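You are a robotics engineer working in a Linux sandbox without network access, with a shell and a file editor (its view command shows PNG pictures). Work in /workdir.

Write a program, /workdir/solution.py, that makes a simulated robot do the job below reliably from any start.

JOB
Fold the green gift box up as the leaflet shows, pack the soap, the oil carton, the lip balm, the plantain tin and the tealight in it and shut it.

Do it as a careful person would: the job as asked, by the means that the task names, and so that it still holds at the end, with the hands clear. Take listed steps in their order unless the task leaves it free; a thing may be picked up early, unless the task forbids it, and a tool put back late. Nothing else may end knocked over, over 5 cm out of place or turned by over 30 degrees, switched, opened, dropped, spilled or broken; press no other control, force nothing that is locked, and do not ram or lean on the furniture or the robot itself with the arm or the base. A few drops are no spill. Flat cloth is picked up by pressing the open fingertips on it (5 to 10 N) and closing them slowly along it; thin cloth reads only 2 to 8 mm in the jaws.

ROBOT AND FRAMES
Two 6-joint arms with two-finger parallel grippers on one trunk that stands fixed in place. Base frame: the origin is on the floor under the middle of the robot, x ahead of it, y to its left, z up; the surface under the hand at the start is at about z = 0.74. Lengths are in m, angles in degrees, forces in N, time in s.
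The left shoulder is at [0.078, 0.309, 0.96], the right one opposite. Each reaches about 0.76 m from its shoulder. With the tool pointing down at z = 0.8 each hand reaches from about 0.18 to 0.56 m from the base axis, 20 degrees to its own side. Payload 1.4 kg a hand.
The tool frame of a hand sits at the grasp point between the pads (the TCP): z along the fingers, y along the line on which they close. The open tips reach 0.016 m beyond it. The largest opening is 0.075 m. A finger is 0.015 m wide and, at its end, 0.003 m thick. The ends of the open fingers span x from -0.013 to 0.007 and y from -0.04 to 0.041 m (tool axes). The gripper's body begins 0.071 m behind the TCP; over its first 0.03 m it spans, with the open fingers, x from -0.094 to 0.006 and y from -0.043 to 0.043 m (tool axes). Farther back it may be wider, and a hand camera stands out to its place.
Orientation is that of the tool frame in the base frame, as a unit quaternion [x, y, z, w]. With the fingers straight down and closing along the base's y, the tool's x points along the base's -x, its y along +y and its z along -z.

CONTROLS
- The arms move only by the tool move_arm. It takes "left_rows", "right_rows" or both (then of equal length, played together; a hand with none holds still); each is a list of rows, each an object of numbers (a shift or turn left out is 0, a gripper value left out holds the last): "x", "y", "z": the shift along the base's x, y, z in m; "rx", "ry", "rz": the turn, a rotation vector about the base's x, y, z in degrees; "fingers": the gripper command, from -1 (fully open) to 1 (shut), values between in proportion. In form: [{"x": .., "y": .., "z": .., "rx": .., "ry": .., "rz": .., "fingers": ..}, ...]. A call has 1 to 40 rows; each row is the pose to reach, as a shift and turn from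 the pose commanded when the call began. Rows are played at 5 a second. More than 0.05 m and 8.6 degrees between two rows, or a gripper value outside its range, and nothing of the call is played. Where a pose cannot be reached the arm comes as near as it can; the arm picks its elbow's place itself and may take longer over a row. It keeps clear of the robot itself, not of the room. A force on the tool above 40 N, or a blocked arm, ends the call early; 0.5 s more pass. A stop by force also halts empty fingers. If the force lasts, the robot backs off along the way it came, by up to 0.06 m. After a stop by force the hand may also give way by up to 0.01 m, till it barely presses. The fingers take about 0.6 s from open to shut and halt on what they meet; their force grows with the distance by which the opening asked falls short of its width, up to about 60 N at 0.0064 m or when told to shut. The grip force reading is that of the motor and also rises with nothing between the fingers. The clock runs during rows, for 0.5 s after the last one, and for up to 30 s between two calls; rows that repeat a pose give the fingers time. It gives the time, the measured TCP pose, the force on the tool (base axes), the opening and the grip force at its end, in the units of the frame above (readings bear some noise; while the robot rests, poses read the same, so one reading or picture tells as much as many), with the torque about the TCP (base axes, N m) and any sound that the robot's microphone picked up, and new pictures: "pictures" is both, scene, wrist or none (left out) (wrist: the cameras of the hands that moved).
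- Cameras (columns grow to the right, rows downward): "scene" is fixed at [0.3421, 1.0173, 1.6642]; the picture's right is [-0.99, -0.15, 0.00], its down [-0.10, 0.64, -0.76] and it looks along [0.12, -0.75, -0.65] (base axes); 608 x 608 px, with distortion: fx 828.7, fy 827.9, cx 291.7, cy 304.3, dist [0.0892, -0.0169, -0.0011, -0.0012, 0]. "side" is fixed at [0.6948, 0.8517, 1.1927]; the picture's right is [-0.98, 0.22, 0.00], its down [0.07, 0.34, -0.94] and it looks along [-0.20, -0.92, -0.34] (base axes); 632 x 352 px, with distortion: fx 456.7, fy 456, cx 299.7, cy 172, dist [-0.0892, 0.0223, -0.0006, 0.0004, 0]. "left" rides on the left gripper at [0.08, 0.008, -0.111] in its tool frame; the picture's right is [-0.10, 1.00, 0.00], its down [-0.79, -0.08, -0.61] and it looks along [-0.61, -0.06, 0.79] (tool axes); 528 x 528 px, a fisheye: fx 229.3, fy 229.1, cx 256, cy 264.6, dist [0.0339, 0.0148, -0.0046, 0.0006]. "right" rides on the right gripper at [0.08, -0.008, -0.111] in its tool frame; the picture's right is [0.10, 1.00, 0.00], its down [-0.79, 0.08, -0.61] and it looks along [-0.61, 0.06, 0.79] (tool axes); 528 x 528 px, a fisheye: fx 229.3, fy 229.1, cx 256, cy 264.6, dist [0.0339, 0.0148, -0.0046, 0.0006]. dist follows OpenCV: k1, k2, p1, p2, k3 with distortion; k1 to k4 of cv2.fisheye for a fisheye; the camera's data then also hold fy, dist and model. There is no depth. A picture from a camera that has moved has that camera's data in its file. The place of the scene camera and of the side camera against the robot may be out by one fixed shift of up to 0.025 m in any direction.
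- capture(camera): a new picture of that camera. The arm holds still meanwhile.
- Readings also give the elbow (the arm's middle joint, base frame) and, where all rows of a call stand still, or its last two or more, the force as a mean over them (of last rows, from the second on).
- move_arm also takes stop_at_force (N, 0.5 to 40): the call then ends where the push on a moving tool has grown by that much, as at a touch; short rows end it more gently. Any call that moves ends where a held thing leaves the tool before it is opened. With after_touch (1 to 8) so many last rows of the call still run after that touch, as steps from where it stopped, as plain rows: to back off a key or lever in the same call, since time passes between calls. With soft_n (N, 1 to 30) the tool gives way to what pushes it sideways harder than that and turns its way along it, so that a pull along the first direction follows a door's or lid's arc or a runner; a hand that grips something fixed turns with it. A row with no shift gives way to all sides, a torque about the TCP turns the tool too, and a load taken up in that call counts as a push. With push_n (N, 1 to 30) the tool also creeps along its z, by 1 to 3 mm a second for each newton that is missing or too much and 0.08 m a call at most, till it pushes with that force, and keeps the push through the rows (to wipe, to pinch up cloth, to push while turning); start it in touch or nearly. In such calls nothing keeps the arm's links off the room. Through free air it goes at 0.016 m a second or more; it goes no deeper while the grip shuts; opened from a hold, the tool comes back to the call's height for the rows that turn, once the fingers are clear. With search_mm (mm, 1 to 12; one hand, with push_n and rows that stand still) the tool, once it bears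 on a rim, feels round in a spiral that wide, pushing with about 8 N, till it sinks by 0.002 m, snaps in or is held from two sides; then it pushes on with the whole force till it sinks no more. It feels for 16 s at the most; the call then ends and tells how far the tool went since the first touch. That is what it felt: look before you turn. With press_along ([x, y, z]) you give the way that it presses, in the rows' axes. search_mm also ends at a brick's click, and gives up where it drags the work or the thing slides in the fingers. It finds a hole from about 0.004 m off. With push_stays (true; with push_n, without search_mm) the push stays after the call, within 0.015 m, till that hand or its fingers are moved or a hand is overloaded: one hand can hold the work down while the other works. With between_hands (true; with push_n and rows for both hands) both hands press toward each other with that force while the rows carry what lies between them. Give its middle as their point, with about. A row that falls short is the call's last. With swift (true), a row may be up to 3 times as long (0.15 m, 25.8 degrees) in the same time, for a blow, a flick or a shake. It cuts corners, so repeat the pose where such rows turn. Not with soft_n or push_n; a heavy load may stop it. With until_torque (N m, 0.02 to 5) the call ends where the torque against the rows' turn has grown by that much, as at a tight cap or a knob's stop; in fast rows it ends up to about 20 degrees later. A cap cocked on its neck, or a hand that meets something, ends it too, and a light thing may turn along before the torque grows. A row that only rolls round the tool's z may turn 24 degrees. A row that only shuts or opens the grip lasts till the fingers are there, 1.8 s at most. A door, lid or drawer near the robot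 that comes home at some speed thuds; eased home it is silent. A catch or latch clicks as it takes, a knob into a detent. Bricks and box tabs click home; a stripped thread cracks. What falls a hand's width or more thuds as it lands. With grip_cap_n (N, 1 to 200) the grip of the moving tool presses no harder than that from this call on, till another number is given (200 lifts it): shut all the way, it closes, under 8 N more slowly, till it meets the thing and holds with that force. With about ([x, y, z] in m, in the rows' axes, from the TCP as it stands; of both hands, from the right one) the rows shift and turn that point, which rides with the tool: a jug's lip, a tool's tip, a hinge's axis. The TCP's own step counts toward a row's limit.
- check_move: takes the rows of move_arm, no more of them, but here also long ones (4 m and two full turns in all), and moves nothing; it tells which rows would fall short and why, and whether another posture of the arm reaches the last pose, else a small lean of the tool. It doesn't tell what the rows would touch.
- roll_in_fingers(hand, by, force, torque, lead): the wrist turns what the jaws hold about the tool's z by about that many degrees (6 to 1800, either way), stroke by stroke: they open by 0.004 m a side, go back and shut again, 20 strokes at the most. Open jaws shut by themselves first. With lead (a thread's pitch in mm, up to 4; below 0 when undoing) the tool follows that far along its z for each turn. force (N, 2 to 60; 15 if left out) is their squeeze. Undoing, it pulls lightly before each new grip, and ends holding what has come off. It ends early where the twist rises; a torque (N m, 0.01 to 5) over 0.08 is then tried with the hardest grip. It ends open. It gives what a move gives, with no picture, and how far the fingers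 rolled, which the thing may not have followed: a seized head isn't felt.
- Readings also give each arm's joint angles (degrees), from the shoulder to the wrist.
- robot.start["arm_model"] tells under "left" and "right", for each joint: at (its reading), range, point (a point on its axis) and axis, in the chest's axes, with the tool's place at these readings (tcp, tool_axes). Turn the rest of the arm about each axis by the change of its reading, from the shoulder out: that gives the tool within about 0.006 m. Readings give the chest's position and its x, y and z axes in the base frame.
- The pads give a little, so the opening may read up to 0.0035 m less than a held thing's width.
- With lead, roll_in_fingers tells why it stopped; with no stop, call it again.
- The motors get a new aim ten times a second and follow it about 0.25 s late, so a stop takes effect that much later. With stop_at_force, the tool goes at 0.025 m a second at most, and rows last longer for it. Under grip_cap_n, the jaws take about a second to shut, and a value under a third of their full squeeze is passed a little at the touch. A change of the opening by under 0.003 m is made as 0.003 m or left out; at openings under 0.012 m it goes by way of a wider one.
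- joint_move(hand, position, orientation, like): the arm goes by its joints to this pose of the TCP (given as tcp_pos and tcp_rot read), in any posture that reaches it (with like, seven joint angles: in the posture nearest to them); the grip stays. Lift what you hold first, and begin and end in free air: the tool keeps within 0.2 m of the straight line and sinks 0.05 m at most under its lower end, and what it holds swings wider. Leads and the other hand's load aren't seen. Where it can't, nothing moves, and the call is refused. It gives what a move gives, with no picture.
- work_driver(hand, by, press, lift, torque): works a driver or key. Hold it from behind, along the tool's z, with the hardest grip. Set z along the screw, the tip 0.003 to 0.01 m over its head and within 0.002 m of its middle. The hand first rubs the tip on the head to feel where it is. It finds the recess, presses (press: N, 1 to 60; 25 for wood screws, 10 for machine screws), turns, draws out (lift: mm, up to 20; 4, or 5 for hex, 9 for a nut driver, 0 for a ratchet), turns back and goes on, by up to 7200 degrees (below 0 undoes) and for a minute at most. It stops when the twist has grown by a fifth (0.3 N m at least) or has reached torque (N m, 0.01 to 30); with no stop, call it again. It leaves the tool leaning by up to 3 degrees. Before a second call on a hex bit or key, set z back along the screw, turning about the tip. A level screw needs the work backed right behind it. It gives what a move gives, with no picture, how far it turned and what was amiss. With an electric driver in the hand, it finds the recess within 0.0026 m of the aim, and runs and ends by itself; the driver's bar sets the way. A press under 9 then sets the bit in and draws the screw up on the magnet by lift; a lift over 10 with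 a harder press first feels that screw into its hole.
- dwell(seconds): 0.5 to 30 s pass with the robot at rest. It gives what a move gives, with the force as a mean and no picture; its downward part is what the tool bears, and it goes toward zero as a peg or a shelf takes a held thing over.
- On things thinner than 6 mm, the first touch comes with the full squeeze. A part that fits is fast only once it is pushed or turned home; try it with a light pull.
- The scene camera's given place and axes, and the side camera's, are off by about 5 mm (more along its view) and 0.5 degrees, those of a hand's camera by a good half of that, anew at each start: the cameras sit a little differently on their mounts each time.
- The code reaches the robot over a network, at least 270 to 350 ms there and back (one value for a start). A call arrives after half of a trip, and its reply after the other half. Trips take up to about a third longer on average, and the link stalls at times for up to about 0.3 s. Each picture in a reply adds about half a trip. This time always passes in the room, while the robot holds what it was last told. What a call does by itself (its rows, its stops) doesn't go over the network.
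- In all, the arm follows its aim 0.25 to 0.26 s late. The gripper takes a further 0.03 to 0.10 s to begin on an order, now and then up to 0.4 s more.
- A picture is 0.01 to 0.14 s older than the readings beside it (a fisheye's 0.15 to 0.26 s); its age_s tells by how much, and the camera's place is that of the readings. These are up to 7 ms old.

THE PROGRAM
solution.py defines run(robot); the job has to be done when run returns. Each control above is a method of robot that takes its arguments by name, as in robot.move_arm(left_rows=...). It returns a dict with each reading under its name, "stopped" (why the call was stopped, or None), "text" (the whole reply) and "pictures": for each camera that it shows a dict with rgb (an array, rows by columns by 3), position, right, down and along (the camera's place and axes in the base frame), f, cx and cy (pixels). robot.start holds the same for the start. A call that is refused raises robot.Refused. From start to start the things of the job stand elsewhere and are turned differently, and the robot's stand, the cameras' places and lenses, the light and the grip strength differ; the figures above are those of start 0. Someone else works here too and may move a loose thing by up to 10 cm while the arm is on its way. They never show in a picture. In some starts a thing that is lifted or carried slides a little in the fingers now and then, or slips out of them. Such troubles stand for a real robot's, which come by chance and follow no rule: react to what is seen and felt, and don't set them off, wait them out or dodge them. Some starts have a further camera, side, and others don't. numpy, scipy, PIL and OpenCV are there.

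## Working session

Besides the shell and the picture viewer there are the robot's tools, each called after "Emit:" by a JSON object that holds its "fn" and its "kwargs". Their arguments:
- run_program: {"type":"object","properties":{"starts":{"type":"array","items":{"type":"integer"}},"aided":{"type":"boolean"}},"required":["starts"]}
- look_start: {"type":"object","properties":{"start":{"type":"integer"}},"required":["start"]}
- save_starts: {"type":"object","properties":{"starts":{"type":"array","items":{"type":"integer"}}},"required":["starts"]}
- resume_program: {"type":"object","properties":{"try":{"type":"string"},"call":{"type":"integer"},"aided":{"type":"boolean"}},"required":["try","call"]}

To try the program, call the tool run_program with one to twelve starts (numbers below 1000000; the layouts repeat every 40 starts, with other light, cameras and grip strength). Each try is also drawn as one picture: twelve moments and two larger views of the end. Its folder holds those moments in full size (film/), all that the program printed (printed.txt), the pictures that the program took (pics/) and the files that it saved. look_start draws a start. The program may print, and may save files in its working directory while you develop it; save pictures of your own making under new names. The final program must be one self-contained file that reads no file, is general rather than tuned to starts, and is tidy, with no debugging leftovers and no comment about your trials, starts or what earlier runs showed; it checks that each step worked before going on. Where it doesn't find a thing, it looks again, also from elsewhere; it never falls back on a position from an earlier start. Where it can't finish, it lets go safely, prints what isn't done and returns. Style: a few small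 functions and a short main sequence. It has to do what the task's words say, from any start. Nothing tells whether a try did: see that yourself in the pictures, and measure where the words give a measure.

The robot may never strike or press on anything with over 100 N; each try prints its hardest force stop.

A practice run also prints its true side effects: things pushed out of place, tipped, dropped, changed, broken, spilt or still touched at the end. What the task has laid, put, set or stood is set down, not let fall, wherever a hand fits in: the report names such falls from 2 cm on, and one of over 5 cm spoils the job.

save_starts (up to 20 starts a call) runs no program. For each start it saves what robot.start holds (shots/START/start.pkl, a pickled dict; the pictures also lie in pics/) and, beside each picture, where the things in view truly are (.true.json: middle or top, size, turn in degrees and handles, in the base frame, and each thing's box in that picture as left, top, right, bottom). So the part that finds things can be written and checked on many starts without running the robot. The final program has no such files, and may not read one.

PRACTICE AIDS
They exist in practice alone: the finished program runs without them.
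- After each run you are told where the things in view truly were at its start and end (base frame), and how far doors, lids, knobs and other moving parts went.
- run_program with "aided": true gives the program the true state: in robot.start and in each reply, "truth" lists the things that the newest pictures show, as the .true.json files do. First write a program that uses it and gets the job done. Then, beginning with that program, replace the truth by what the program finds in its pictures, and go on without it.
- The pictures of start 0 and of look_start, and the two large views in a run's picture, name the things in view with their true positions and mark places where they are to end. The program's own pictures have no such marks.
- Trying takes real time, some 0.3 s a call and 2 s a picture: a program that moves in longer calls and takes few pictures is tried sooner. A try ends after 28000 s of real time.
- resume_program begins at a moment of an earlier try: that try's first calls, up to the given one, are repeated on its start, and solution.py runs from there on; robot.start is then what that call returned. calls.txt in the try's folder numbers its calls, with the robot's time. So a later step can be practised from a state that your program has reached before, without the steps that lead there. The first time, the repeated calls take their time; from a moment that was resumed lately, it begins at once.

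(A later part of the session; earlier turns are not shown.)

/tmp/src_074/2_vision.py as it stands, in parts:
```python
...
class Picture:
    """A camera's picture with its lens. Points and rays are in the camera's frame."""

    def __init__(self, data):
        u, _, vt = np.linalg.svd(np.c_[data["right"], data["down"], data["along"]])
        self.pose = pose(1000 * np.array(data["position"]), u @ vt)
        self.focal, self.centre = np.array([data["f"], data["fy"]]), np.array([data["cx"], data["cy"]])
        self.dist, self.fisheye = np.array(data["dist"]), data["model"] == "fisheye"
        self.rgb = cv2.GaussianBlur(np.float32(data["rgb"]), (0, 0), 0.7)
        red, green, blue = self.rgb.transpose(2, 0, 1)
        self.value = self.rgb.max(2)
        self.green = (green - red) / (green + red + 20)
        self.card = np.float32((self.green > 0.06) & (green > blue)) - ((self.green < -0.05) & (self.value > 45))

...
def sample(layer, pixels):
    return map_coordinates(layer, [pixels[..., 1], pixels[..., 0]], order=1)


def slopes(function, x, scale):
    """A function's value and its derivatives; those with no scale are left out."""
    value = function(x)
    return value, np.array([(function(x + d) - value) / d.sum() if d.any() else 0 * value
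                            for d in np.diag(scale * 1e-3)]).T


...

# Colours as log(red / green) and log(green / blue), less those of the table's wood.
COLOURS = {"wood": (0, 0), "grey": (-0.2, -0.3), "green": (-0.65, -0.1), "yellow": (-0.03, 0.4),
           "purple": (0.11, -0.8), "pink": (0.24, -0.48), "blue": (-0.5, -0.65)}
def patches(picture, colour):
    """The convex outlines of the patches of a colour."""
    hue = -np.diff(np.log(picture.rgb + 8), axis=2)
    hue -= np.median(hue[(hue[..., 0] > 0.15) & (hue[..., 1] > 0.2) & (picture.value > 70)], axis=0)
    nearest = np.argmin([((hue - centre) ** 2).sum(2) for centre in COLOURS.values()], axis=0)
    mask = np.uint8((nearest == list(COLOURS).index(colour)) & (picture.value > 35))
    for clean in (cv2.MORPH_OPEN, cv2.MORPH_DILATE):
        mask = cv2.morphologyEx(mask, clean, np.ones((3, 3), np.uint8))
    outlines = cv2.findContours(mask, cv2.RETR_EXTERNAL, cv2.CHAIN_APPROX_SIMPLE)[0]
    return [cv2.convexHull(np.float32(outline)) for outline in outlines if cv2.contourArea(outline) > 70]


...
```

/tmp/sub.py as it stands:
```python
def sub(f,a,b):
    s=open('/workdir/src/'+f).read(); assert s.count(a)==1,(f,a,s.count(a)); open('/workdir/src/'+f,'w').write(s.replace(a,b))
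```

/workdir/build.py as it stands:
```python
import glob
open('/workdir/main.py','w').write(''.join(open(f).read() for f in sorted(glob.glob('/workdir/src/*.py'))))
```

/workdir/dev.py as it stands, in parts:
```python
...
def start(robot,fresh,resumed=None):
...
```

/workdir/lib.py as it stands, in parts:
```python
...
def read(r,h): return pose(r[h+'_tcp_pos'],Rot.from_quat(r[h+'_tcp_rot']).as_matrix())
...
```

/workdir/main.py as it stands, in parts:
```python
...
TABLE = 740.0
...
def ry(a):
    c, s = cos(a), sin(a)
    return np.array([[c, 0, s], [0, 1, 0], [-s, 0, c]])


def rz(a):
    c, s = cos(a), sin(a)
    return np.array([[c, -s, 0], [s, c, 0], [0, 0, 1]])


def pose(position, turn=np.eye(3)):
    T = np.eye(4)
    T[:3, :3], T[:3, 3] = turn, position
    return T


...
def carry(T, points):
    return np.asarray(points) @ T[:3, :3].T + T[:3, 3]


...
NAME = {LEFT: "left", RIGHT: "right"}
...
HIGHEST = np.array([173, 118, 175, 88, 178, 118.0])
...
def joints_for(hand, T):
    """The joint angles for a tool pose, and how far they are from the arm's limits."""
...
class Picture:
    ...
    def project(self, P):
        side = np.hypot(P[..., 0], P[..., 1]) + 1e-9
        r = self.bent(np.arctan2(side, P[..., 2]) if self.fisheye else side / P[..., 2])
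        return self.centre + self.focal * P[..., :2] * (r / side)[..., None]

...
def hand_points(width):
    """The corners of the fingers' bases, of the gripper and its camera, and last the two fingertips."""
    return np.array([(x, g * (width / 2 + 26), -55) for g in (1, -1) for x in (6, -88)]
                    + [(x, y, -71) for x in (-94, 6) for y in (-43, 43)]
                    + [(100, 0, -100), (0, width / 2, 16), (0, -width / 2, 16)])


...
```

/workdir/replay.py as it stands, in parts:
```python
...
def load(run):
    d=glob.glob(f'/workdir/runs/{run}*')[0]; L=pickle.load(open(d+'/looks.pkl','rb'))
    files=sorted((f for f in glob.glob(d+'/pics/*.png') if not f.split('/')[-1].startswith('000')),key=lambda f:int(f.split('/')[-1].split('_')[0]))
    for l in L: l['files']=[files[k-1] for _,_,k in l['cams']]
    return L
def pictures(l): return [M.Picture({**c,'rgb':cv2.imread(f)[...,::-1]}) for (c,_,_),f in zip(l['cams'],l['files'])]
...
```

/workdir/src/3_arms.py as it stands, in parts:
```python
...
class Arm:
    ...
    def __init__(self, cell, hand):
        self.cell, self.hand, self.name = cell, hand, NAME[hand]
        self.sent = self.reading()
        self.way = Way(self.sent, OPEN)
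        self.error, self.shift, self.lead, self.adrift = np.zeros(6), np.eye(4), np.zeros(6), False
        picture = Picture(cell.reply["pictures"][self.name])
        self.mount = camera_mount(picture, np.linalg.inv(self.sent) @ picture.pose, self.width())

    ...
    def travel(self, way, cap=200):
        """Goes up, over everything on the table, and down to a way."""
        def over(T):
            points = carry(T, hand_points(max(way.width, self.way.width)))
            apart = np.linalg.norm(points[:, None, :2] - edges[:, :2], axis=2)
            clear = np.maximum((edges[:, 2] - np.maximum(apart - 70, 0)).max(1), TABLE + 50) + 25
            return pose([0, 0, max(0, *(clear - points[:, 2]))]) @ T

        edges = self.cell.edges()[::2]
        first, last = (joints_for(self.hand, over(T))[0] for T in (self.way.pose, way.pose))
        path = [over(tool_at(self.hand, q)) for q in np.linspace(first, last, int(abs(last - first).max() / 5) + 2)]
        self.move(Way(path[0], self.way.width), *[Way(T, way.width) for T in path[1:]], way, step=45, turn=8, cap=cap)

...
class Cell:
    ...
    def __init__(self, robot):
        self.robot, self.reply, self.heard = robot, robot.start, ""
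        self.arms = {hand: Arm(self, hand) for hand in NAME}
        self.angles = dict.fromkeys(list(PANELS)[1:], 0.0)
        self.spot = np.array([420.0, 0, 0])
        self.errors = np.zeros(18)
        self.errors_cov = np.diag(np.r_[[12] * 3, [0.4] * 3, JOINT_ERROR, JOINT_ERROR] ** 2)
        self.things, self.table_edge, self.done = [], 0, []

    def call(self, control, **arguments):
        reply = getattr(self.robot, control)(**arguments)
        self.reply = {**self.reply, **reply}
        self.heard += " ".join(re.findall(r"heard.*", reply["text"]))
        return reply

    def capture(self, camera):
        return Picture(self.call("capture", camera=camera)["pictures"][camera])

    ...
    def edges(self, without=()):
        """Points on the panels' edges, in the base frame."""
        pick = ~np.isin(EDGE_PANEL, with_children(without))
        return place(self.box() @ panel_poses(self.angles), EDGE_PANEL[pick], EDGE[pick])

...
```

```bash
cd /workdir; cat src/6_pack.py; cat dev.py; cat replay.py; cat tk.sh; cat /tmp/t5.py
```

```text
# ---------------------------------------------------------------- packing

GRIP = 15


def things_to_pack():
    """Each with its colour, its length, width and height, and its place in the box."""
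    return [Thing("soap", "yellow", (70, 44, 21), (49, 16)),
            Thing("oil carton", "purple", (84, 23, 22), (42, -32)),
            Thing("lip balm", "pink", (74, 23, 22), (-46, -32)),
            Thing("plantain tin", "blue", (40, 40, 19), (-64, 16)),
            Thing("tealight", "yellow", (38, 38, 17), (-15, 16))]


def notice(thing, views, floor=0):
    """Updates a thing's place from the best of some pictures, if one shows it. Near hand cameras count most."""
    seen = [(fit - picture.fisheye * (np.linalg.norm(camera[:2, 3] - spot[:2]) / 1200 - 0.2), fit, spot)
            for picture, camera in views for fit, spot in thing.sightings(picture, camera, floor)]
    seen = [entry for entry in seen if min(entry[:2]) > 0.6]
    if seen:
        thing.spot = max(seen, key=lambda entry: entry[0])[2]
    return bool(seen)


def has_moved(thing, views, floor=0):
    """Like notice, for pictures from afar: a small change is put down to them, and the place is kept."""
    before = thing.spot
    if notice(thing, views, floor) and np.linalg.norm((thing.spot - before)[:2]) < 18:
        thing.spot = before
    return thing.spot is not before


def search(cell, things):
    """Looks for things, from more places if need be."""
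    for x, y in ((280, 450), (380, 300), (420, 480), (360, 20)):
        cell.park()
        views = []
        for hand, arm in cell.arms.items():
            arm.travel(Way(pose([x, -y * hand, 960], rz(-30 * hand) @ DOWN), OPEN))
            views += cell.look(arm)
            arm.park()
        things = [thing for thing in things if not notice(thing, views)]
        if not things:
            return
    raise Failed(f"the {things[0].name} is nowhere to be seen")


def grip_at(spot, sway):
    """Ways that have the pads round a thing at a spot, some height above it."""
    at = in_plane(on_table(*spot), (0, 0), 90, -1, sway)
    return lambda height, width: Way(at(0, 11 + height, 0, width, 0).pose @ pose([0, 0, 8]), width)


def best_grip(cell, thing, goal):
    """The hand, the turn of the grip and the tool's sway that suit both a thing's place and its goal, or None."""
    turns = range(0, 360, 20) if thing.round else (0, 180)
    options = [Option(hand, [grip_at(spot, sway)(height, thing.width + room_) for height in (0, 70)
                             for spot, room_ in ((thing.spot + [0, 0, turn], 20), (goal, 8))],
                      0.3 * abs(sway) + 0.03 * abs((thing.spot[2] + turn - goal[2] + 180) % 360 - 180), (turn, sway))
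               for hand, turn, sway in product(NAME, turns, range(-30, 31, 10))]
    found = ranked(options, obstacles(cell, [thing.name])) + ranked(options)
    return next((option for _, option, _ in found[:80]
                 if not any(way.pose[0, 3] < 320 and cell.arms[option.hand].meets_body(way) for way in option.ways[::2])), None)


def holding(arm, thing):
    return abs(arm.width() - thing.width + 1) < 5


def floor_at(cell, spot):
    """How far above the table a thing lies at a spot."""
    u, v, _ = carry(np.linalg.inv(cell.box()), [*spot[:2], TABLE])
    return CARD if abs(u) < 100 and abs(v) < 66 else 0


def take(cell, thing, goal):
    """Picks a thing up. Returns the arm and the tool's sway."""
    for _ in range(6):
        option, planned, floor = best_grip(cell, thing, goal), thing.spot, floor_at(cell, thing.spot)
        if not option:
            raise Failed(f"the {thing.name} is out of reach")
        arm, (turn, sway), wide = cell.arms[option.hand], option.style, thing.width + (12 if floor else 20)
        cell.arms[-arm.hand].park()
        arm.travel(grip_at(planned + [0, 0, turn], sway)(70, OPEN))
        if not notice(thing, cell.look(arm)[1:], floor):
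            search(cell, [thing])
            continue
        turned = 0 if thing.round else (thing.spot[2] - planned[2] + 90) % 180 - 90
        if np.linalg.norm((thing.spot - planned)[:2]) > 20 or abs(turned) > 15:
            continue
        at = grip_at([*thing.spot[:2], planned[2] + turn + turned], sway)
        arm.move(at(55, wide), at(floor + 26, wide), step=12)
        arm.settle()
        arm.move(at(floor, wide), step=8)
        arm.settle()
        arm.move(at(floor, thing.width), at(floor, 0), wait=2, cap=GRIP)
        arm.move(at(floor + 30, 0), step=10, cap=GRIP)
        if holding(arm, thing):
            return arm, sway
        arm.move(at(floor, 0), at(floor, wide), at(60, wide), step=10, cap=GRIP)
    raise Failed(f"the {thing.name} cannot be picked up")


def slip(arm, thing, view):
    """How far a held thing is off the middle of the pads, less what the hand's picture leaves in doubt."""
    middle = carry(arm.where(), [0, 0, 8])
    fit, spot = max(thing.sightings(*view, middle[2] - TABLE - 11), key=lambda seen: seen[0], default=(0, middle))
    off = spot[:2] - middle[:2]
    size = np.linalg.norm(off)
    return np.r_[off * (1 - 12 * (1 - fit) / size), 0] if fit > 0.5 and 12 * (1 - fit) < size < 35 else np.zeros(3)


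def bring(cell, thing, goal):
    """Carries a thing to the spot that goal gives, sets it down and looks where it is."""
    arm, sway = take(cell, thing, goal())
    arm.travel(grip_at(goal(), sway)(70, 0), cap=GRIP)
    off = slip(arm, thing, cell.look(arm)[1])
    at, wide, floor = grip_at(goal() - off, sway), thing.width + 9, floor_at(cell, goal())
    if holding(arm, thing):
        for height in (floor + 28, floor + 5):
            arm.move(at(height, 0), step=8, cap=GRIP)
            arm.settle(cap=GRIP)
        arm.move(at(floor - 2, 0), wait=1, cap=GRIP)
        arm.move(at(floor - 1, wide), at(floor + 26, wide), at(70, wide), step=10, cap=GRIP)
    arm.move(at(70, OPEN))
    if not notice(thing, cell.look(arm)[1:], floor):
        search(cell, [thing])


def distance(A, B):
    return np.linalg.norm(A[:, None, :2] - B[:, :2], axis=2).min()


def recheck(cell):
    """Finds anew the things that the scene camera shows to have moved."""
    cell.park()
    views = cell.look()
    moved = [thing for thing in cell.things if has_moved(thing, views)]
    if moved:
        search(cell, moved)


def clear_way(cell, stations):
    """Sets aside the things that the blank would meet on its way through some spots."""
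    def in_the_way(thing, spot, margin):
        return distance(thing.rim(spot), swept) < margin - 25 or distance(thing.rim(spot), stays) < margin

    recheck(cell)
    route, outline = [cell.spot, *stations], carry(np.linalg.inv(cell.box()), cell.edges())
    swept = np.vstack([carry(on_table(*spot), outline) for a, b in zip(route, route[1:]) for spot in np.linspace(a, b, 6)])
    stays = np.vstack([carry(on_table(*spot), outline) for spot in stations])
    ys = [thing.spot[1] for thing in cell.things]
    grid = np.mgrid[max(cell.table_edge + 60, 280):550:15, min(ys) - 60:max(ys) + 30:15].reshape(2, -1).T
    for thing in sorted(cell.things, key=lambda thing: -abs(thing.spot[1])):
        for _ in range(3):
            if not in_the_way(thing, thing.spot, 28):
                break
            others = np.vstack([other.rim() for other in cell.things if other is not thing])
            spots = (np.array([x, y, yaw]) for x, y in sorted(grid, key=lambda p: np.hypot(*(p - thing.spot[:2])))
                     for yaw in (thing.spot[2], 0))
            free = next((spot for spot in spots if not in_the_way(thing, spot, 42)
                         and distance(thing.rim(spot), others) > 28 and best_grip(cell, thing, spot)), None)
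            if free is None:
                break
            try:
                bring(cell, thing, lambda: free)
            except Blocked:
                cell.back_off()


def is_packed(cell, thing):
    """Whether a thing lies in the box, clear of where the wings and the flap come down."""
    u, v, _ = carry(np.linalg.inv(cell.box()), thing.rim()).T
    return abs(u).max() < 92 and -66 < v.min() and v.max() < 50


@until(is_packed, 5, "the {.name} is not in the box")
def pack(cell, thing):
    bring(cell, thing, lambda: np.array([*carry(cell.box(), [*thing.slot, 0])[:2], cell.spot[2]]))

"""development hooks round main.py: log, snapshots"""
import os, main as M, numpy as np, sys, pickle, glob, copy, traceback, time, cv2
np.set_printoptions(precision=1,suppress=True,linewidth=220)
TRUE={'front wall':'front','wall top':'top','inner wall':'inner','back wall':'back','lid':'lid','lid flap':'flap'}
for s,n in (('left','far'),('right','near')): TRUE.update({s+' side':n+' side',s+' front ear':n+' front ear',s+' back ear':n+' back ear',s+' lid wing':n+' wing'})
SHORT={n:(''.join(w[0] for w in n.split()) if ' ' in n else n) for n in TRUE.values()}
class G: n=0; ang={}; box=np.zeros(3); tilt=0; things={}; shown={}; sbox=np.zeros(3); snaps={}; looks=[]; t0=time.time()
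def say(*a): open('log.txt','a').write(' '.join(str(x) for x in a)+'\n')
def I(v): return '('+' '.join('%.0f'%x for x in v)+')'
def truth(r):
    for t in r.get('truth',[]):
        n=t['name'].replace('green gift box','').strip()
        if n in TRUE and 'now' in t: G.ang[TRUE[n]]=t['now']
        elif n=='': G.box=np.array([t['centre'][0]*1e3,t['centre'][1]*1e3,t['yaw']%360-180]); G.tilt=t['tilt']
        elif 'centre' in t: G.things[n]=t
def where():
    f=sys._getframe(2); out=[]
    while f:
        if f.f_code.co_filename.endswith(('main.py','solution.py','exp.py')) and f.f_code.co_name not in ('play','call','capture','run'): out.append(f.f_code.co_name)
        f=f.f_back
    return '<'.join(out[:2])
def changes():
    o=''
    if (abs(G.box-G.sbox)>[1.5,1.5,.8]).any(): o+=' box'+I(G.box); G.sbox=G.box
    if G.tilt>1: o+=' tilt%.0f'%G.tilt
    for k,v in G.ang.items():
        if abs(v-G.shown.get(k,0))>2: o+=' %s=%.0f'%(SHORT[k],v); G.shown[k]=v
    return o
_call=M.Cell.call
def call(c,control,**a):
    r=_call(c,control,**a); G.n+=1; truth(r)
    if control=='move_arm':
        arm=c.arms[M.LEFT if 'left_rows' in a else M.RIGHT]; tip=M.carry(np.linalg.inv(c.box())@arm.where(),M.TIP)
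        ex=' '.join(l for l in r['text'].split('\n') if l.startswith('heard'))+(' STOP '+r['stopped'][:45] if r['stopped'] else '')+(' REACH '+r['text'][r['text'].index('out of reach')-60:][:160] if 'out of reach' in r['text'] else '')
        say('m',G.n,'t%d'%r['time'],where(),arm.name[0],I(tip),'e'+I(arm.miss(arm.way.pose)),'w%.0f'%arm.width(),'g%.0f'%r[arm.name+'_gripper_force'],changes(),ex)
    return r
M.Cell.call=call
def state(c):
    d={k:v for k,v in c.__dict__.items() if k not in ('robot','reply','arms')}
    return copy.deepcopy((d,{h:{k:v for k,v in a.__dict__.items() if k!='cell'} for h,a in c.arms.items()}))
def snap(c): G.snaps[G.n]=(c.reply['time'],c.reply['left_tcp_pos'],c.reply['right_tcp_pos'],state(c))
_look=M.Cell.look
def look(c,arm=None,*loose):
    before=state(c); out=_look(c,arm,*loose); inv=np.linalg.inv
    G.looks.append(dict(n=G.n,before=before,hand=arm and arm.hand,loose=loose,reply={k:v for k,v in c.reply.items() if k not in ('pictures','truth')},ang=dict(G.ang),box=G.box,cams=[G.cams[k] for k in ['scene']+([arm.name] if arm else [])]))
    bad=' '.join('%s:%.0f/%.0f'%(SHORT[k],v,G.ang[k]) for k,v in c.angles.items() if k in G.ang and abs(v-G.ang[k])>3.5)
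    say('L',G.n,where(),arm.name[0] if arm else '-',c.support,'d'+str(c.spot-G.box) if G.ang else I(c.spot),'err',arm.error if arm else '','BAD '+bad if bad else '',changes(),
        '' if G.ang else ' '.join('%s~%.0f'%(SHORT[k],c.angles[k]) for g in loose for k in g)); return out
M.Cell.look=look
_back=M.Cell.back_off
def back_off(c,*l): say('B',G.n,traceback.format_exc()[-120:].replace('\n','|')); _back(c,*l)
M.Cell.back_off=back_off
_cap=M.Cell.capture; G.cams={}; G.npic=0
def capture(c,camera):
    p=_cap(c,camera); G.npic+=1; G.cams[camera]=({k:v for k,v in c.reply['pictures'][camera].items() if k!='rgb'},camera,G.npic); return p
M.Cell.capture=capture
_move=M.Arm.move
def move(a,*w,**k): _move(a,*w,**k); snap(a.cell)
M.Arm.move=move
def step(name):
    f=getattr(M,name)
    def g(c,*a,**k):
        n=G.n; out=f(c,*a,**k)
        if G.n==n: return out
        c.call('dwell',seconds=.5); snap(c)
        say('S',G.n,'t%d'%c.reply['time'],name,*[getattr(x,'name',x) for x in a][:1],'box'+I(G.box if G.ang else c.spot),' '.join('%s=%.0f'%(SHORT[k],v) for k,v in (G.ang or c.angles).items() if abs(v)>2)); return out
    setattr(M,name,g)
for n in ('survey','clear_way','crease','slide','turn_ear','raise_wall','stand_back','lock_front','pack','tuck_lid','press_lid'): step(n)
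_notice=M.notice
def notice(t,views,floor=0):
    ok=_notice(t,views,floor); tr=G.things.get(t.name)
    say('N',t.name,ok,I(t.spot) if ok else '','true'+I([*np.array(tr['centre'])*1e3,(tr['yaw'])%180-90,tr['tilt']]) if tr else ''); return ok
M.notice=notice
_pair=M.best_pair
def best_pair(*a):
    s,w,h=_pair(*a); say('P',round(s) if w else None,w and (w.hand,np.round(w.style).tolist(),h.style[0])); return s,w,h
M.best_pair=best_pair
_stroke=M.stroke
def stroke(arm,name,at,lean,most):
    a=M.fold_of(arm.cell,name); _stroke(arm,name,at,lean,most); R=at(0,0,0,0).pose
    say('K',name,arm.name[0],'lean%d'%lean,'sway%.0f'%np.degrees(np.arcsin(-R[2,0])),'%.0f->%.0f'%(a,M.fold_of(arm.cell,name)),'true',*['%.0f'%G.ang.get(k,0) for k in [name]+['inner']*(name=='top')])
M.stroke=stroke
def start(robot,fresh,resumed=None):
    truth(robot.start)
    try:
        if robot.start['time']==0: fresh(robot)
        else:
            hit=[]
            for f in sorted(glob.glob('/workdir/runs/*/cell.pkl'))[::-1]:
                if os.path.getsize(f)<100: continue
                hit+=[(abs(v[0]-robot.start['time'])+200*np.abs(np.subtract([v[1],v[2]],[robot.start['left_tcp_pos'],robot.start['right_tcp_pos']])).max(),f,n,v) for n,v in pickle.load(open(f,'rb')).items()]
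                if hit and min(h[0] for h in hit)<.03: break
            off,f,n,v=min(hit,key=lambda h:h[0]); hit=[(n,v)]; say('match',off,robot.start['time'],robot.start['left_tcp_pos'],robot.start['right_tcp_pos']); assert off<1
            G.n,(_,_,_,(d,arms))=hit[-1]; c=M.Cell.__new__(M.Cell); c.__dict__.update(d,robot=robot,reply=robot.start,arms={})
            for h,a in arms.items(): c.arms[h]=M.Arm.__new__(M.Arm); c.arms[h].__dict__.update(a,cell=c)
            say('resumed',f,G.n); resumed(c)
    except Exception: say('X',traceback.format_exc()[-420:].replace('\n','|'))
    finally: pickle.dump(G.snaps,open('cell.pkl','wb')); pickle.dump(G.looks,open('looks.pkl','wb')); say('wall',round(time.time()-G.t0))

def limit(name,n):
    f=getattr(M,name); k=[0]
    def g(*a,**kw):
        k[0]+=1
        if k[0]>n: raise Exception('limit '+name)
        return f(*a,**kw)
    setattr(M,name,g)
"""offline replay of the looks of a run"""
import sys,glob,pickle,copy,cv2,numpy as np
sys.path.insert(0,'/workdir')
import main as M
np.set_printoptions(precision=1,suppress=True,linewidth=220)
def load(run):
    d=glob.glob(f'/workdir/runs/{run}*')[0]; L=pickle.load(open(d+'/looks.pkl','rb'))
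    files=sorted((f for f in glob.glob(d+'/pics/*.png') if not f.split('/')[-1].startswith('000')),key=lambda f:int(f.split('/')[-1].split('_')[0]))
    for l in L: l['files']=[files[k-1] for _,_,k in l['cams']]
    return L
def pictures(l): return [M.Picture({**c,'rgb':cv2.imread(f)[...,::-1]}) for (c,_,_),f in zip(l['cams'],l['files'])]
def cell_of(l):
    d,arms=copy.deepcopy(l['before']); c=M.Cell.__new__(M.Cell); c.__dict__.update(d,arms={})
    for h,a in arms.items(): c.arms[h]=M.Arm.__new__(M.Arm); c.arms[h].__dict__.update(a,cell=c,adrift=False)
    return c
def look(c,l):
    c.reply=l['reply']; P=pictures(l); c.call=lambda *a,**k: c.reply; c.capture=lambda cam: P[0] if cam=='scene' else P[1]
    for a in c.arms.values(): a.adrift=False
    return c.look(c.arms[l['hand']] if l['hand'] else None,*l['loose'])
def draw(views,c,path,scale=1.5):
    ims=[]
    for p,cam in views:
        im=cv2.resize(np.uint8(p.rgb[...,::-1]),None,fx=scale,fy=scale)
        poses=np.linalg.inv(cam)@c.box()@M.panel_poses(c.angles)
        pts,own,px,n=M.green_edges(p,poses,list(M.INDEX.values()))
        for q in px: cv2.circle(im,tuple(np.int32(np.round((q+.5)*scale-.5))),1,(0,0,255),-1)
        ims.append(im)
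    h=max(i.shape[0] for i in ims); cv2.imwrite(path,np.hstack([np.pad(i,((0,h-i.shape[0]),(0,0),(0,0))) for i in ims]))
def bad(c,l): return ' '.join('%s:%.0f/%.0f'%(k,v,l['ang'][k]) for k,v in c.angles.items() if k in l['ang'] and abs(v-l['ang'][k])>3.5)
#!/bin/bash
# tuck details: tk.sh run_dir [attempt]
awk '/^L.*lower_lid/{k++} k=='${2:-1}' {print} /^L.*see_lid/&&k=='${2:-1}'{exit}' $1/log.txt | grep -v 'tuck_flap r\|travel' | sed -E 's/ err \[[^]]*\]//; s/ g[0-9]+//; s/move<|<run_step//; s/ t[0-9]+//; s/ (top|inner|ns|fs|nfe|ffe|nbe|fbe|nw|fw|front)[:=][-0-9/]*//g; s/ w0//; s/^m [0-9]+ (guide|tuck_flap|tuck_lid|settle<tuck_flap)//' | tr -s ' ' | tr '\n' '|' | cut -c1-1100; echo
import sys; sys.path.insert(0,'/workdir')
from replay import *
S=pickle.load(open('runs/091_start23/cell.pkl','rb'))
L=load('091_start23'); l=[l for l in L if l['n']==669][0]
c=cell_of({'before':S[675][3]}); c.reply=l['reply']; a=c.arms[1]
goal=S[676][3][1][1]['way']
print(c.angles['back'],c.angles['lid'],c.angles['flap'])
def play(aims,cap=200):
    E=c.edges()
    for T,w in aims:
        q,res=M.joints_for(1,T); W=a.shift@M.tool_at(1,q+a.error); P=M.carry(W,M.hand_points(22))
        print(M.carry(np.linalg.inv(c.box())@W,M.TIP),q,'%.0f'%res,'%.0f'%np.linalg.norm(P[:,None]-E,axis=2).min())
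a.play=play; a.travel(goal)
```

```bash
cd /workdir; python3 /tmp/t5.py | head -30; cat > /tmp/e1.py <<'EOF'
exec(open('/tmp/sub.py').read())
sub('3_arms.py','''        def over(T):
            points = carry(T, hand_points(max(way.width, self.way.width)))
            apart = np.linalg.norm(points[:, None, :2] - edges[:, :2], axis=2)
            clear = np.maximum((edges[:, 2] - np.maximum(apart - 70, 0)).max(1), TABLE + 50) + 25
            return pose([0, 0, max(0, *(clear - points[:, 2]))]) @ T
''','''        def over(T, leans=12):
            points = carry(T, hand_points(max(way.width, self.way.width)))
            apart = np.linalg.norm(points[:, None, :2] - edges[:, :2], axis=2)
            clear = np.maximum((edges[:, 2] - np.maximum(apart - 70, 0)).max(1), TABLE + 50) + 25
            high = pose([0, 0, max(0, *(clear - points[:, 2]))]) @ T
            q = joints_for(self.hand, high)[0]
            if leans and (q[3] > HIGHEST[3] - 8 or q[2] < 30):
                return over(T @ pose([0, 0, 0], T[:3, :3].T @ rz(self.hand * q[0]) @ ry(-3) @ rz(-self.hand * q[0]) @ T[:3, :3]), leans - 1)
            return high
''')
sub('3_arms.py','"""Goes up, over everything on the table, and down to a way."""','"""Goes up, over everything on the table, and down to a way. At long reach the tool leans outward on its way."""')
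EOF
python3 /tmp/e1.py; python3 build.py; echo; python3 /tmp/t5.py | head -40
```

```text
44.60983483622586 19.716381563433348 61.57620759979197
[-193.3 -349.5   79.7] [-12.4  13.2 131.4  51.7  93.9  -7.1] 36 151
[-178.3 -337.    78.8] [ -9.6  18.1 126.5  54.2  92.1  -4.8] 34 140
[-158.8 -328.6   84.1] [ -7.2  20.3 121.7  56.7  91.3  -2.5] 31 131
[-140.2 -318.6   89.3] [ -4.8  22.5 116.8  59.3  90.5  -0.2] 29 121
[-122.8 -307.2   94.5] [ -2.4  24.7 111.9  61.8  89.7   2.1] 26 109
[-106.5 -294.4  103. ] [ -0.   26.6 106.8  65.   88.9   4.3] 23 97
[ -91.4 -280.4  118.6] [  2.4  27.8 100.8  69.6  88.1   6.6] 18 85
[ -77.7 -265.3  134.3] [ 4.7 29.3 94.6 74.2 87.3  8.8] 14 77
[ -65.5 -249.2  150.3] [ 7.1 31.  88.1 78.8 86.6 11. ] 9 70
[ -54.8 -232.2  167. ] [ 9.4 32.9 81.2 83.7 85.8 13.3] 4 68
[ -26.6 -210.6  174.9] [11.7 35.1 73.7 84.  85.  15.5] 4 52
[   0.4 -186.6  182. ] [14.1 37.7 66.1 84.  84.3 17.7] 4 40
[  12.1 -164.3  179.7] [16.4 40.6 61.5 84.  83.5 19.9] 4 20
[  22.3 -141.1  177.7] [18.7 43.3 56.9 84.  82.7 22.1] 4 4
[  30.6 -117.1  175.9] [21.  46.  52.2 84.  82.  24.3] 4 6
[ 37.1 -92.4 174.4] [23.3 48.7 47.6 84.  81.2 26.5] 4 31
[ 41.7 -67.3 173.3] [25.6 51.3 42.9 84.  80.5 28.7] 4 56
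[ 44.3 -41.8 172.5] [28.  53.9 38.3 84.  79.7 30.9] 4 74
[ 45.  -16.  172.1] [30.3 56.5 33.5 84.  79.  33.1] 4 89
[ 18.8  -5.9 152.6] [32.6 57.  37.9 84.  78.2 35.3] 4 90
[ -6.    3.6 138.8] [34.9 57.3 41.5 84.  77.4 37.5] 4 84
[-30.7 -13.4 133.8] [34.9 54.1 50.  84.  77.4 37.5] 4 71
[-55.1 -30.2  94.6] [34.9 57.5 55.7 83.4 77.4 37.5] 5 48
[-56.1 -30.9  62.5] [34.9 59.4 59.6 77.6 77.4 37.5] 10 31

44.60983483622586 19.716381563433348 61.57620759979197
[-193.3 -349.5   79.7] [-12.4  13.2 131.4  51.7  93.9  -7.1] 36 151
[-174.8 -333.    77.9] [ -8.6  17.5 126.9  53.3  91.7  -3.8] 35 136
[-152.2 -319.4   82.5] [ -5.2  19.1 122.3  55.   90.5  -0.6] 33 122
[-131.1 -303.5   89.1] [ -1.8  20.6 117.6  57.   89.4   2.6] 31 105
[-109.4 -285.2  115.5] [  1.6  19.3 111.3  62.3  88.3   5.8] 26 92
[ -93.8 -264.8  134.3] [  4.9  20.8 104.5  67.4  87.2   9. ] 21 81
[ -78.2 -242.5  157.4] [ 8.3 21.7 97.1 72.6 86.1 12.2] 15 76
[ -65.  -218.5  181.2] [11.6 23.1 89.2 77.8 85.  15.4] 10 62
[ -52.9 -192.7  212.8] [14.9 19.8 84.6 78.9 83.8 18.5] 9 60
[ -42.1 -165.1  199. ] [18.3 24.9 81.  77.9 82.7 21.7] 10 30
[ -34.9 -136.6  198.4] [21.6 27.2 77.5 77.3 81.6 24.8] 11 23
[ -32.5 -108.1  198.3] [24.9 29.4 74.2 77.1 80.6 28. ] 11 24
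[-33.  -79.2 198.2] [28.2 31.5 71.1 76.9 79.5 31.1] 11 48
[-36.4 -50.3 192. ] [31.6 33.4 69.6 75.1 78.4 34.3] 13 74
[-43.6 -22.3 163.4] [34.9 38.5 68.5 72.9 77.4 37.4] 15 77
[-49.5 -26.8 132.4] [34.9 44.7 66.5 75.  77.5 37.5] 13 60
[-50.8 -28.2 100.5] [34.9 51.6 63.1 76.5 77.7 37.5] 12 51
[-52.2 -29.6  68.8] [34.9 59.4 57.8 78.9 77.8 37.5] 9 37
```

```bash
cd /workdir; cat > /tmp/e1.py <<'EOF'
exec(open('/tmp/sub.py').read())
sub('3_arms.py','''                return over(T @ pose([0, 0, 0], T[:3, :3].T @ rz(self.hand * q[0]) @ ry(-3) @ rz(-self.hand * q[0]) @ T[:3, :3]), leans - 1)
''','''                heading = rz(self.hand * q[0])
                return over(pose(T[:3, 3], heading @ ry(-3) @ heading.T @ T[:3, :3]), leans - 1)
''')
EOF
python3 /tmp/e1.py; python3 build.py; cat > /tmp/w1.py <<'EOF'
import sys; sys.path.insert(0,'/workdir')
from replay import *
np.set_printoptions(precision=2)
def wood(p):
    grid=np.mgrid[370:680:8,-450:450:8,M.TABLE:M.TABLE+1].reshape(3,-1).T
    P=M.carry(np.linalg.inv(p.pose),grid); P=P[P[:,2]>0.4*np.linalg.norm(P,axis=1)]
    px=p.project(P).astype(int); ok=(px>=0).all(1)&(px<p.value.shape[::-1]).all(1); px=px[ok]
    c=p.rgb[px[:,1],px[:,0]]; c=c[c.max(1)>70]
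    if len(c)<20: return np.array([np.nan]*5)
    h=-np.diff(np.log(c+8),axis=1); s=h.sum(1)
    m=np.median(h[s>=np.percentile(s,65)],0)
    near=np.linalg.norm(h-m,axis=1)<0.18
    m=np.median(h[near],0)
    return np.r_[m,near.mean(),len(c)/100,np.median(c[near].max(1))]
for d in sorted(glob.glob('runs/091_start*')+glob.glob('runs/089_start*')):
    L=load(d.split('/')[1]); R={}
    for l in L[::4]:
        for (c,cam,_),p in zip(l['cams'],pictures(l)): R.setdefault(cam,[]).append(wood(p))
    print(d[5:],*[k[0]+' '+str(np.nanmedian(v,0)[:2])+'±%.2f n%.1f v%.0f'%(np.nanmax(abs(np.array(v)[:,:2]-np.nanmedian(v,0)[:2])),np.nanmin(np.array(v)[:,3]),np.nanmedian(v,0)[4]) for k,v in R.items()])
EOF
python3 /tmp/w1.py
```

```text
089_start17 s [0.24 0.4 ]±0.01 n25.1 v179 l [0.22 0.38]±0.03 n17.5 v219 r [0.24 0.41]±0.05 n15.3 v171
089_start23 s [0.21 0.31]±0.02 n35.4 v199 l [0.24 0.37]±0.29 n16.1 v201 r [0.23 0.37]±0.04 n12.3 v172
089_start41 s [0.17 0.3 ]±0.02 n23.1 v176 l [0.24 0.37]±0.02 n15.5 v181 r [0.21 0.32]±0.03 n10.3 v216
089_start50 s [0.25 0.36]±0.02 n25.1 v177 l [0.2  0.35]±0.03 n18.3 v205 r [0.22 0.33]±0.03 n17.9 v219
089_start55 s [0.23 0.33]±0.02 n34.3 v173 r [0.22 0.34]±0.03 n20.2 v225 l [0.22 0.36]±0.02 n15.7 v186
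089_start60 s [0.21 0.31]±0.01 n39.4 v179 l [0.25 0.4 ]±0.60 n16.6 v187 r [0.23 0.39]±0.04 n9.2 v146
089_start62 s [0.21 0.31]±0.02 n33.9 v171 r [0.2  0.35]±0.05 n16.2 v191 l [0.22 0.36]±0.02 n16.4 v179
089_start65 s [0.21 0.34]±0.02 n38.4 v201 r [0.24 0.37]±0.03 n14.1 v197 l [0.24 0.4 ]±0.03 n16.4 v190
089_start69 s [0.22 0.36]±0.01 n31.7 v174 l [0.2  0.37]±0.03 n17.4 v184 r [0.2  0.36]±0.05 n14.3 v187
089_start72 s [0.23 0.38]±0.02 n34.8 v209 l [0.22 0.4 ]±0.02 n15.7 v187 r [0.23 0.37]±0.04 n15.7 v216
089_start79 s [0.21 0.33]±0.02 n36.3 v181 l [0.24 0.38]±0.03 n16.9 v187 r [0.25 0.4 ]±0.05 n14.7 v210
089_start9 s [0.24 0.37]±0.02 n36.3 v186 l [0.24 0.35]±0.01 n17.6 v192 r [0.23 0.35]±0.04 n15.8 v229
091_start23 s [0.21 0.31]±0.02 n35.1 v199 l [0.25 0.38]±0.27 n16.5 v196 r [0.24 0.37]±0.05 n12.1 v168
091_start42 s [0.21 0.33]±0.01 n34.3 v186 l [0.23 0.37]±0.02 n19.4 v231 r [0.26 0.4 ]±0.03 n13.6 v210
091_start44 s [0.22 0.32]±0.01 n36.7 v188 r [0.2  0.36]±0.03 n15.0 v193 l [0.24 0.4 ]±0.03 n16.3 v202
091_start45 s [0.24 0.35]±0.01 n41.8 v185 l [0.01 0.26]±0.01 n17.3 v155 r [0.2  0.37]±0.00 n25.1 v169
091_start47 s [0.2  0.33]±0.01 n29.0 v167 l [0.17 0.31]±0.02 n16.3 v203 r [0.25 0.34]±0.04 n14.9 v198
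091_start51 s [0.23 0.36]±0.02 n34.5 v192 r [0.24 0.38]±0.04 n17.1 v204 l [0.23 0.39]±0.02 n14.8 v175
091_start54 s [0.15 0.28]±0.01 n39.9 v190 l [0.21 0.35]±0.02 n16.9 v221 r [0.2  0.32]±0.03 n15.1 v209
091_start55 s [0.23 0.34]±0.03 n32.3 v174 r [0.22 0.36]±0.01 n21.0 v219 l [0.23 0.36]±0.02 n16.3 v173
091_start58 s [0.21 0.36]±0.01 n36.7 v186 l [0.17 0.35]±0.03 n16.0 v175 r [0.19 0.34]±0.04 n12.8 v228
091_start74 s [0.22 0.33]±0.02 n35.7 v199 r [0.21 0.33]±0.03 n15.5 v221 l [0.21 0.31]±0.04 n17.4 v193
091_start75 s [0.22 0.35]±0.02 n35.3 v176 r [0.23 0.36]±0.04 n12.9 v168 l [0.23 0.37]±0.02 n16.4 v176
091_start78 s [0.17 0.29]±0.03 n33.3 v186 l [0.21 0.35]±0.03 n14.1 v184 r [0.18 0.33]±0.03 n13.0 v223
```

```bash
cd /workdir; cat > /tmp/e1.py <<'EOF'
exec(open('/tmp/sub.py').read())
sub('2_vision.py','''    def __init__(self, data):
''','''    def __init__(self, data, gains=1):
''')
sub('2_vision.py','np.float32(data["rgb"]), (0, 0), 0.7)','np.float32(data["rgb"] * gains), (0, 0), 0.7)')
sub('2_vision.py','''def slopes(function''','''def hues(rgb):
    """Colours as log(red / green) and log(green / blue), less those of the table's wood."""
    return -np.diff(np.log(rgb + 8), axis=-1) - [0.22, 0.35]


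def white_balance(picture):
    """The gains of red, green and blue that give the table its usual colour."""
    table = carry(np.linalg.inv(picture.pose), np.mgrid[370:680:8, -450:450:8, TABLE:TABLE + 1].reshape(3, -1).T)
    pixels = picture.project(table[table[:, 2] > 0.4 * np.linalg.norm(table, axis=1)])
    colours = np.array([sample(layer, pixels) for layer in picture.rgb.transpose(2, 0, 1)]).T
    hue = hues(colours[colours.max(1) >= 0.5 * np.percentile(colours.max(1), 90)])
    red, blue = np.median(hue[hue.sum(1) >= np.percentile(hue.sum(1), 40)], axis=0)
    return np.exp([-red, 0, blue])


def slopes(function''')
sub('2_vision.py','''# Colours as log(red / green) and log(green / blue), less those of the table's wood.
COLOURS''','COLOURS')
sub('2_vision.py','''    hue = -np.diff(np.log(picture.rgb + 8), axis=2)
    hue -= np.median(hue[(hue[..., 0] > 0.15) & (hue[..., 1] > 0.2) & (picture.value > 70)], axis=0)
''','''    hue = hues(picture.rgb)
''')
sub('3_arms.py','''        self.robot, self.reply, self.heard = robot, robot.start, ""
''','''        self.robot, self.reply, self.heard = robot, robot.start, ""
        self.gains = {camera: white_balance(Picture(robot.start["pictures"][camera])) for camera in ("scene", *NAME.values())}
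''')
sub('3_arms.py','''return Picture(self.call("capture", camera=camera)["pictures"][camera])''','''return Picture(self.call("capture", camera=camera)["pictures"][camera], self.gains[camera])''')
sub('6_pack.py','(40, 40, 19), (-64, 16))','(40, 40, 19), (-15, 16))')
sub('6_pack.py','(38, 38, 17), (-15, 16))','(38, 38, 17), (-65, 16))')
EOF
python3 /tmp/e1.py; python3 build.py; ls shots | wc -l; ls shots/5 runs/091_start45/pics | head -20; cat > /tmp/w2.py <<'EOF'
import sys; sys.path.insert(0,'/workdir')
from replay import *
np.set_printoptions(precision=2)
R=[]
for f in sorted(glob.glob('shots/*/start.pkl')):
    s=pickle.load(open(f,'rb')); g=[np.log(M.white_balance(M.Picture(s['pictures'][k])))[[0,2]] for k in ('scene','left','right')]
    R.append(np.concatenate(g))
    if abs(R[-1]).max()>0.08: print(f,R[-1],[int(np.median(s['pictures'][k]['rgb'].max(2))) for k in ('scene','left','right')])
R=np.array(R); print(R.mean(0),R.std(0))
EOF
python3 /tmp/w2.py
```

```text
40
runs/091_start45/pics:
000_left.json
000_left.png
000_right.json
000_right.png
000_scene.json
000_scene.png
000_side.json
000_side.png
004_scene.json
004_scene.png
005_scene.json
005_scene.png
008_scene.json
008_scene.png
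009_left.json
009_left.png
012_scene.json
012_scene.png
013_right.json
shots/20/start.pkl [-0.03  0.02 -0.03  0.08 -0.02  0.06] [144, 130, 166]
shots/38/start.pkl [-0.12  0.07 -0.01  0.03 -0.01  0.01] [154, 80, 120]
[-0.    0.   -0.01  0.02 -0.01  0.02] [0.03 0.03 0.03 0.03 0.02 0.03]
```

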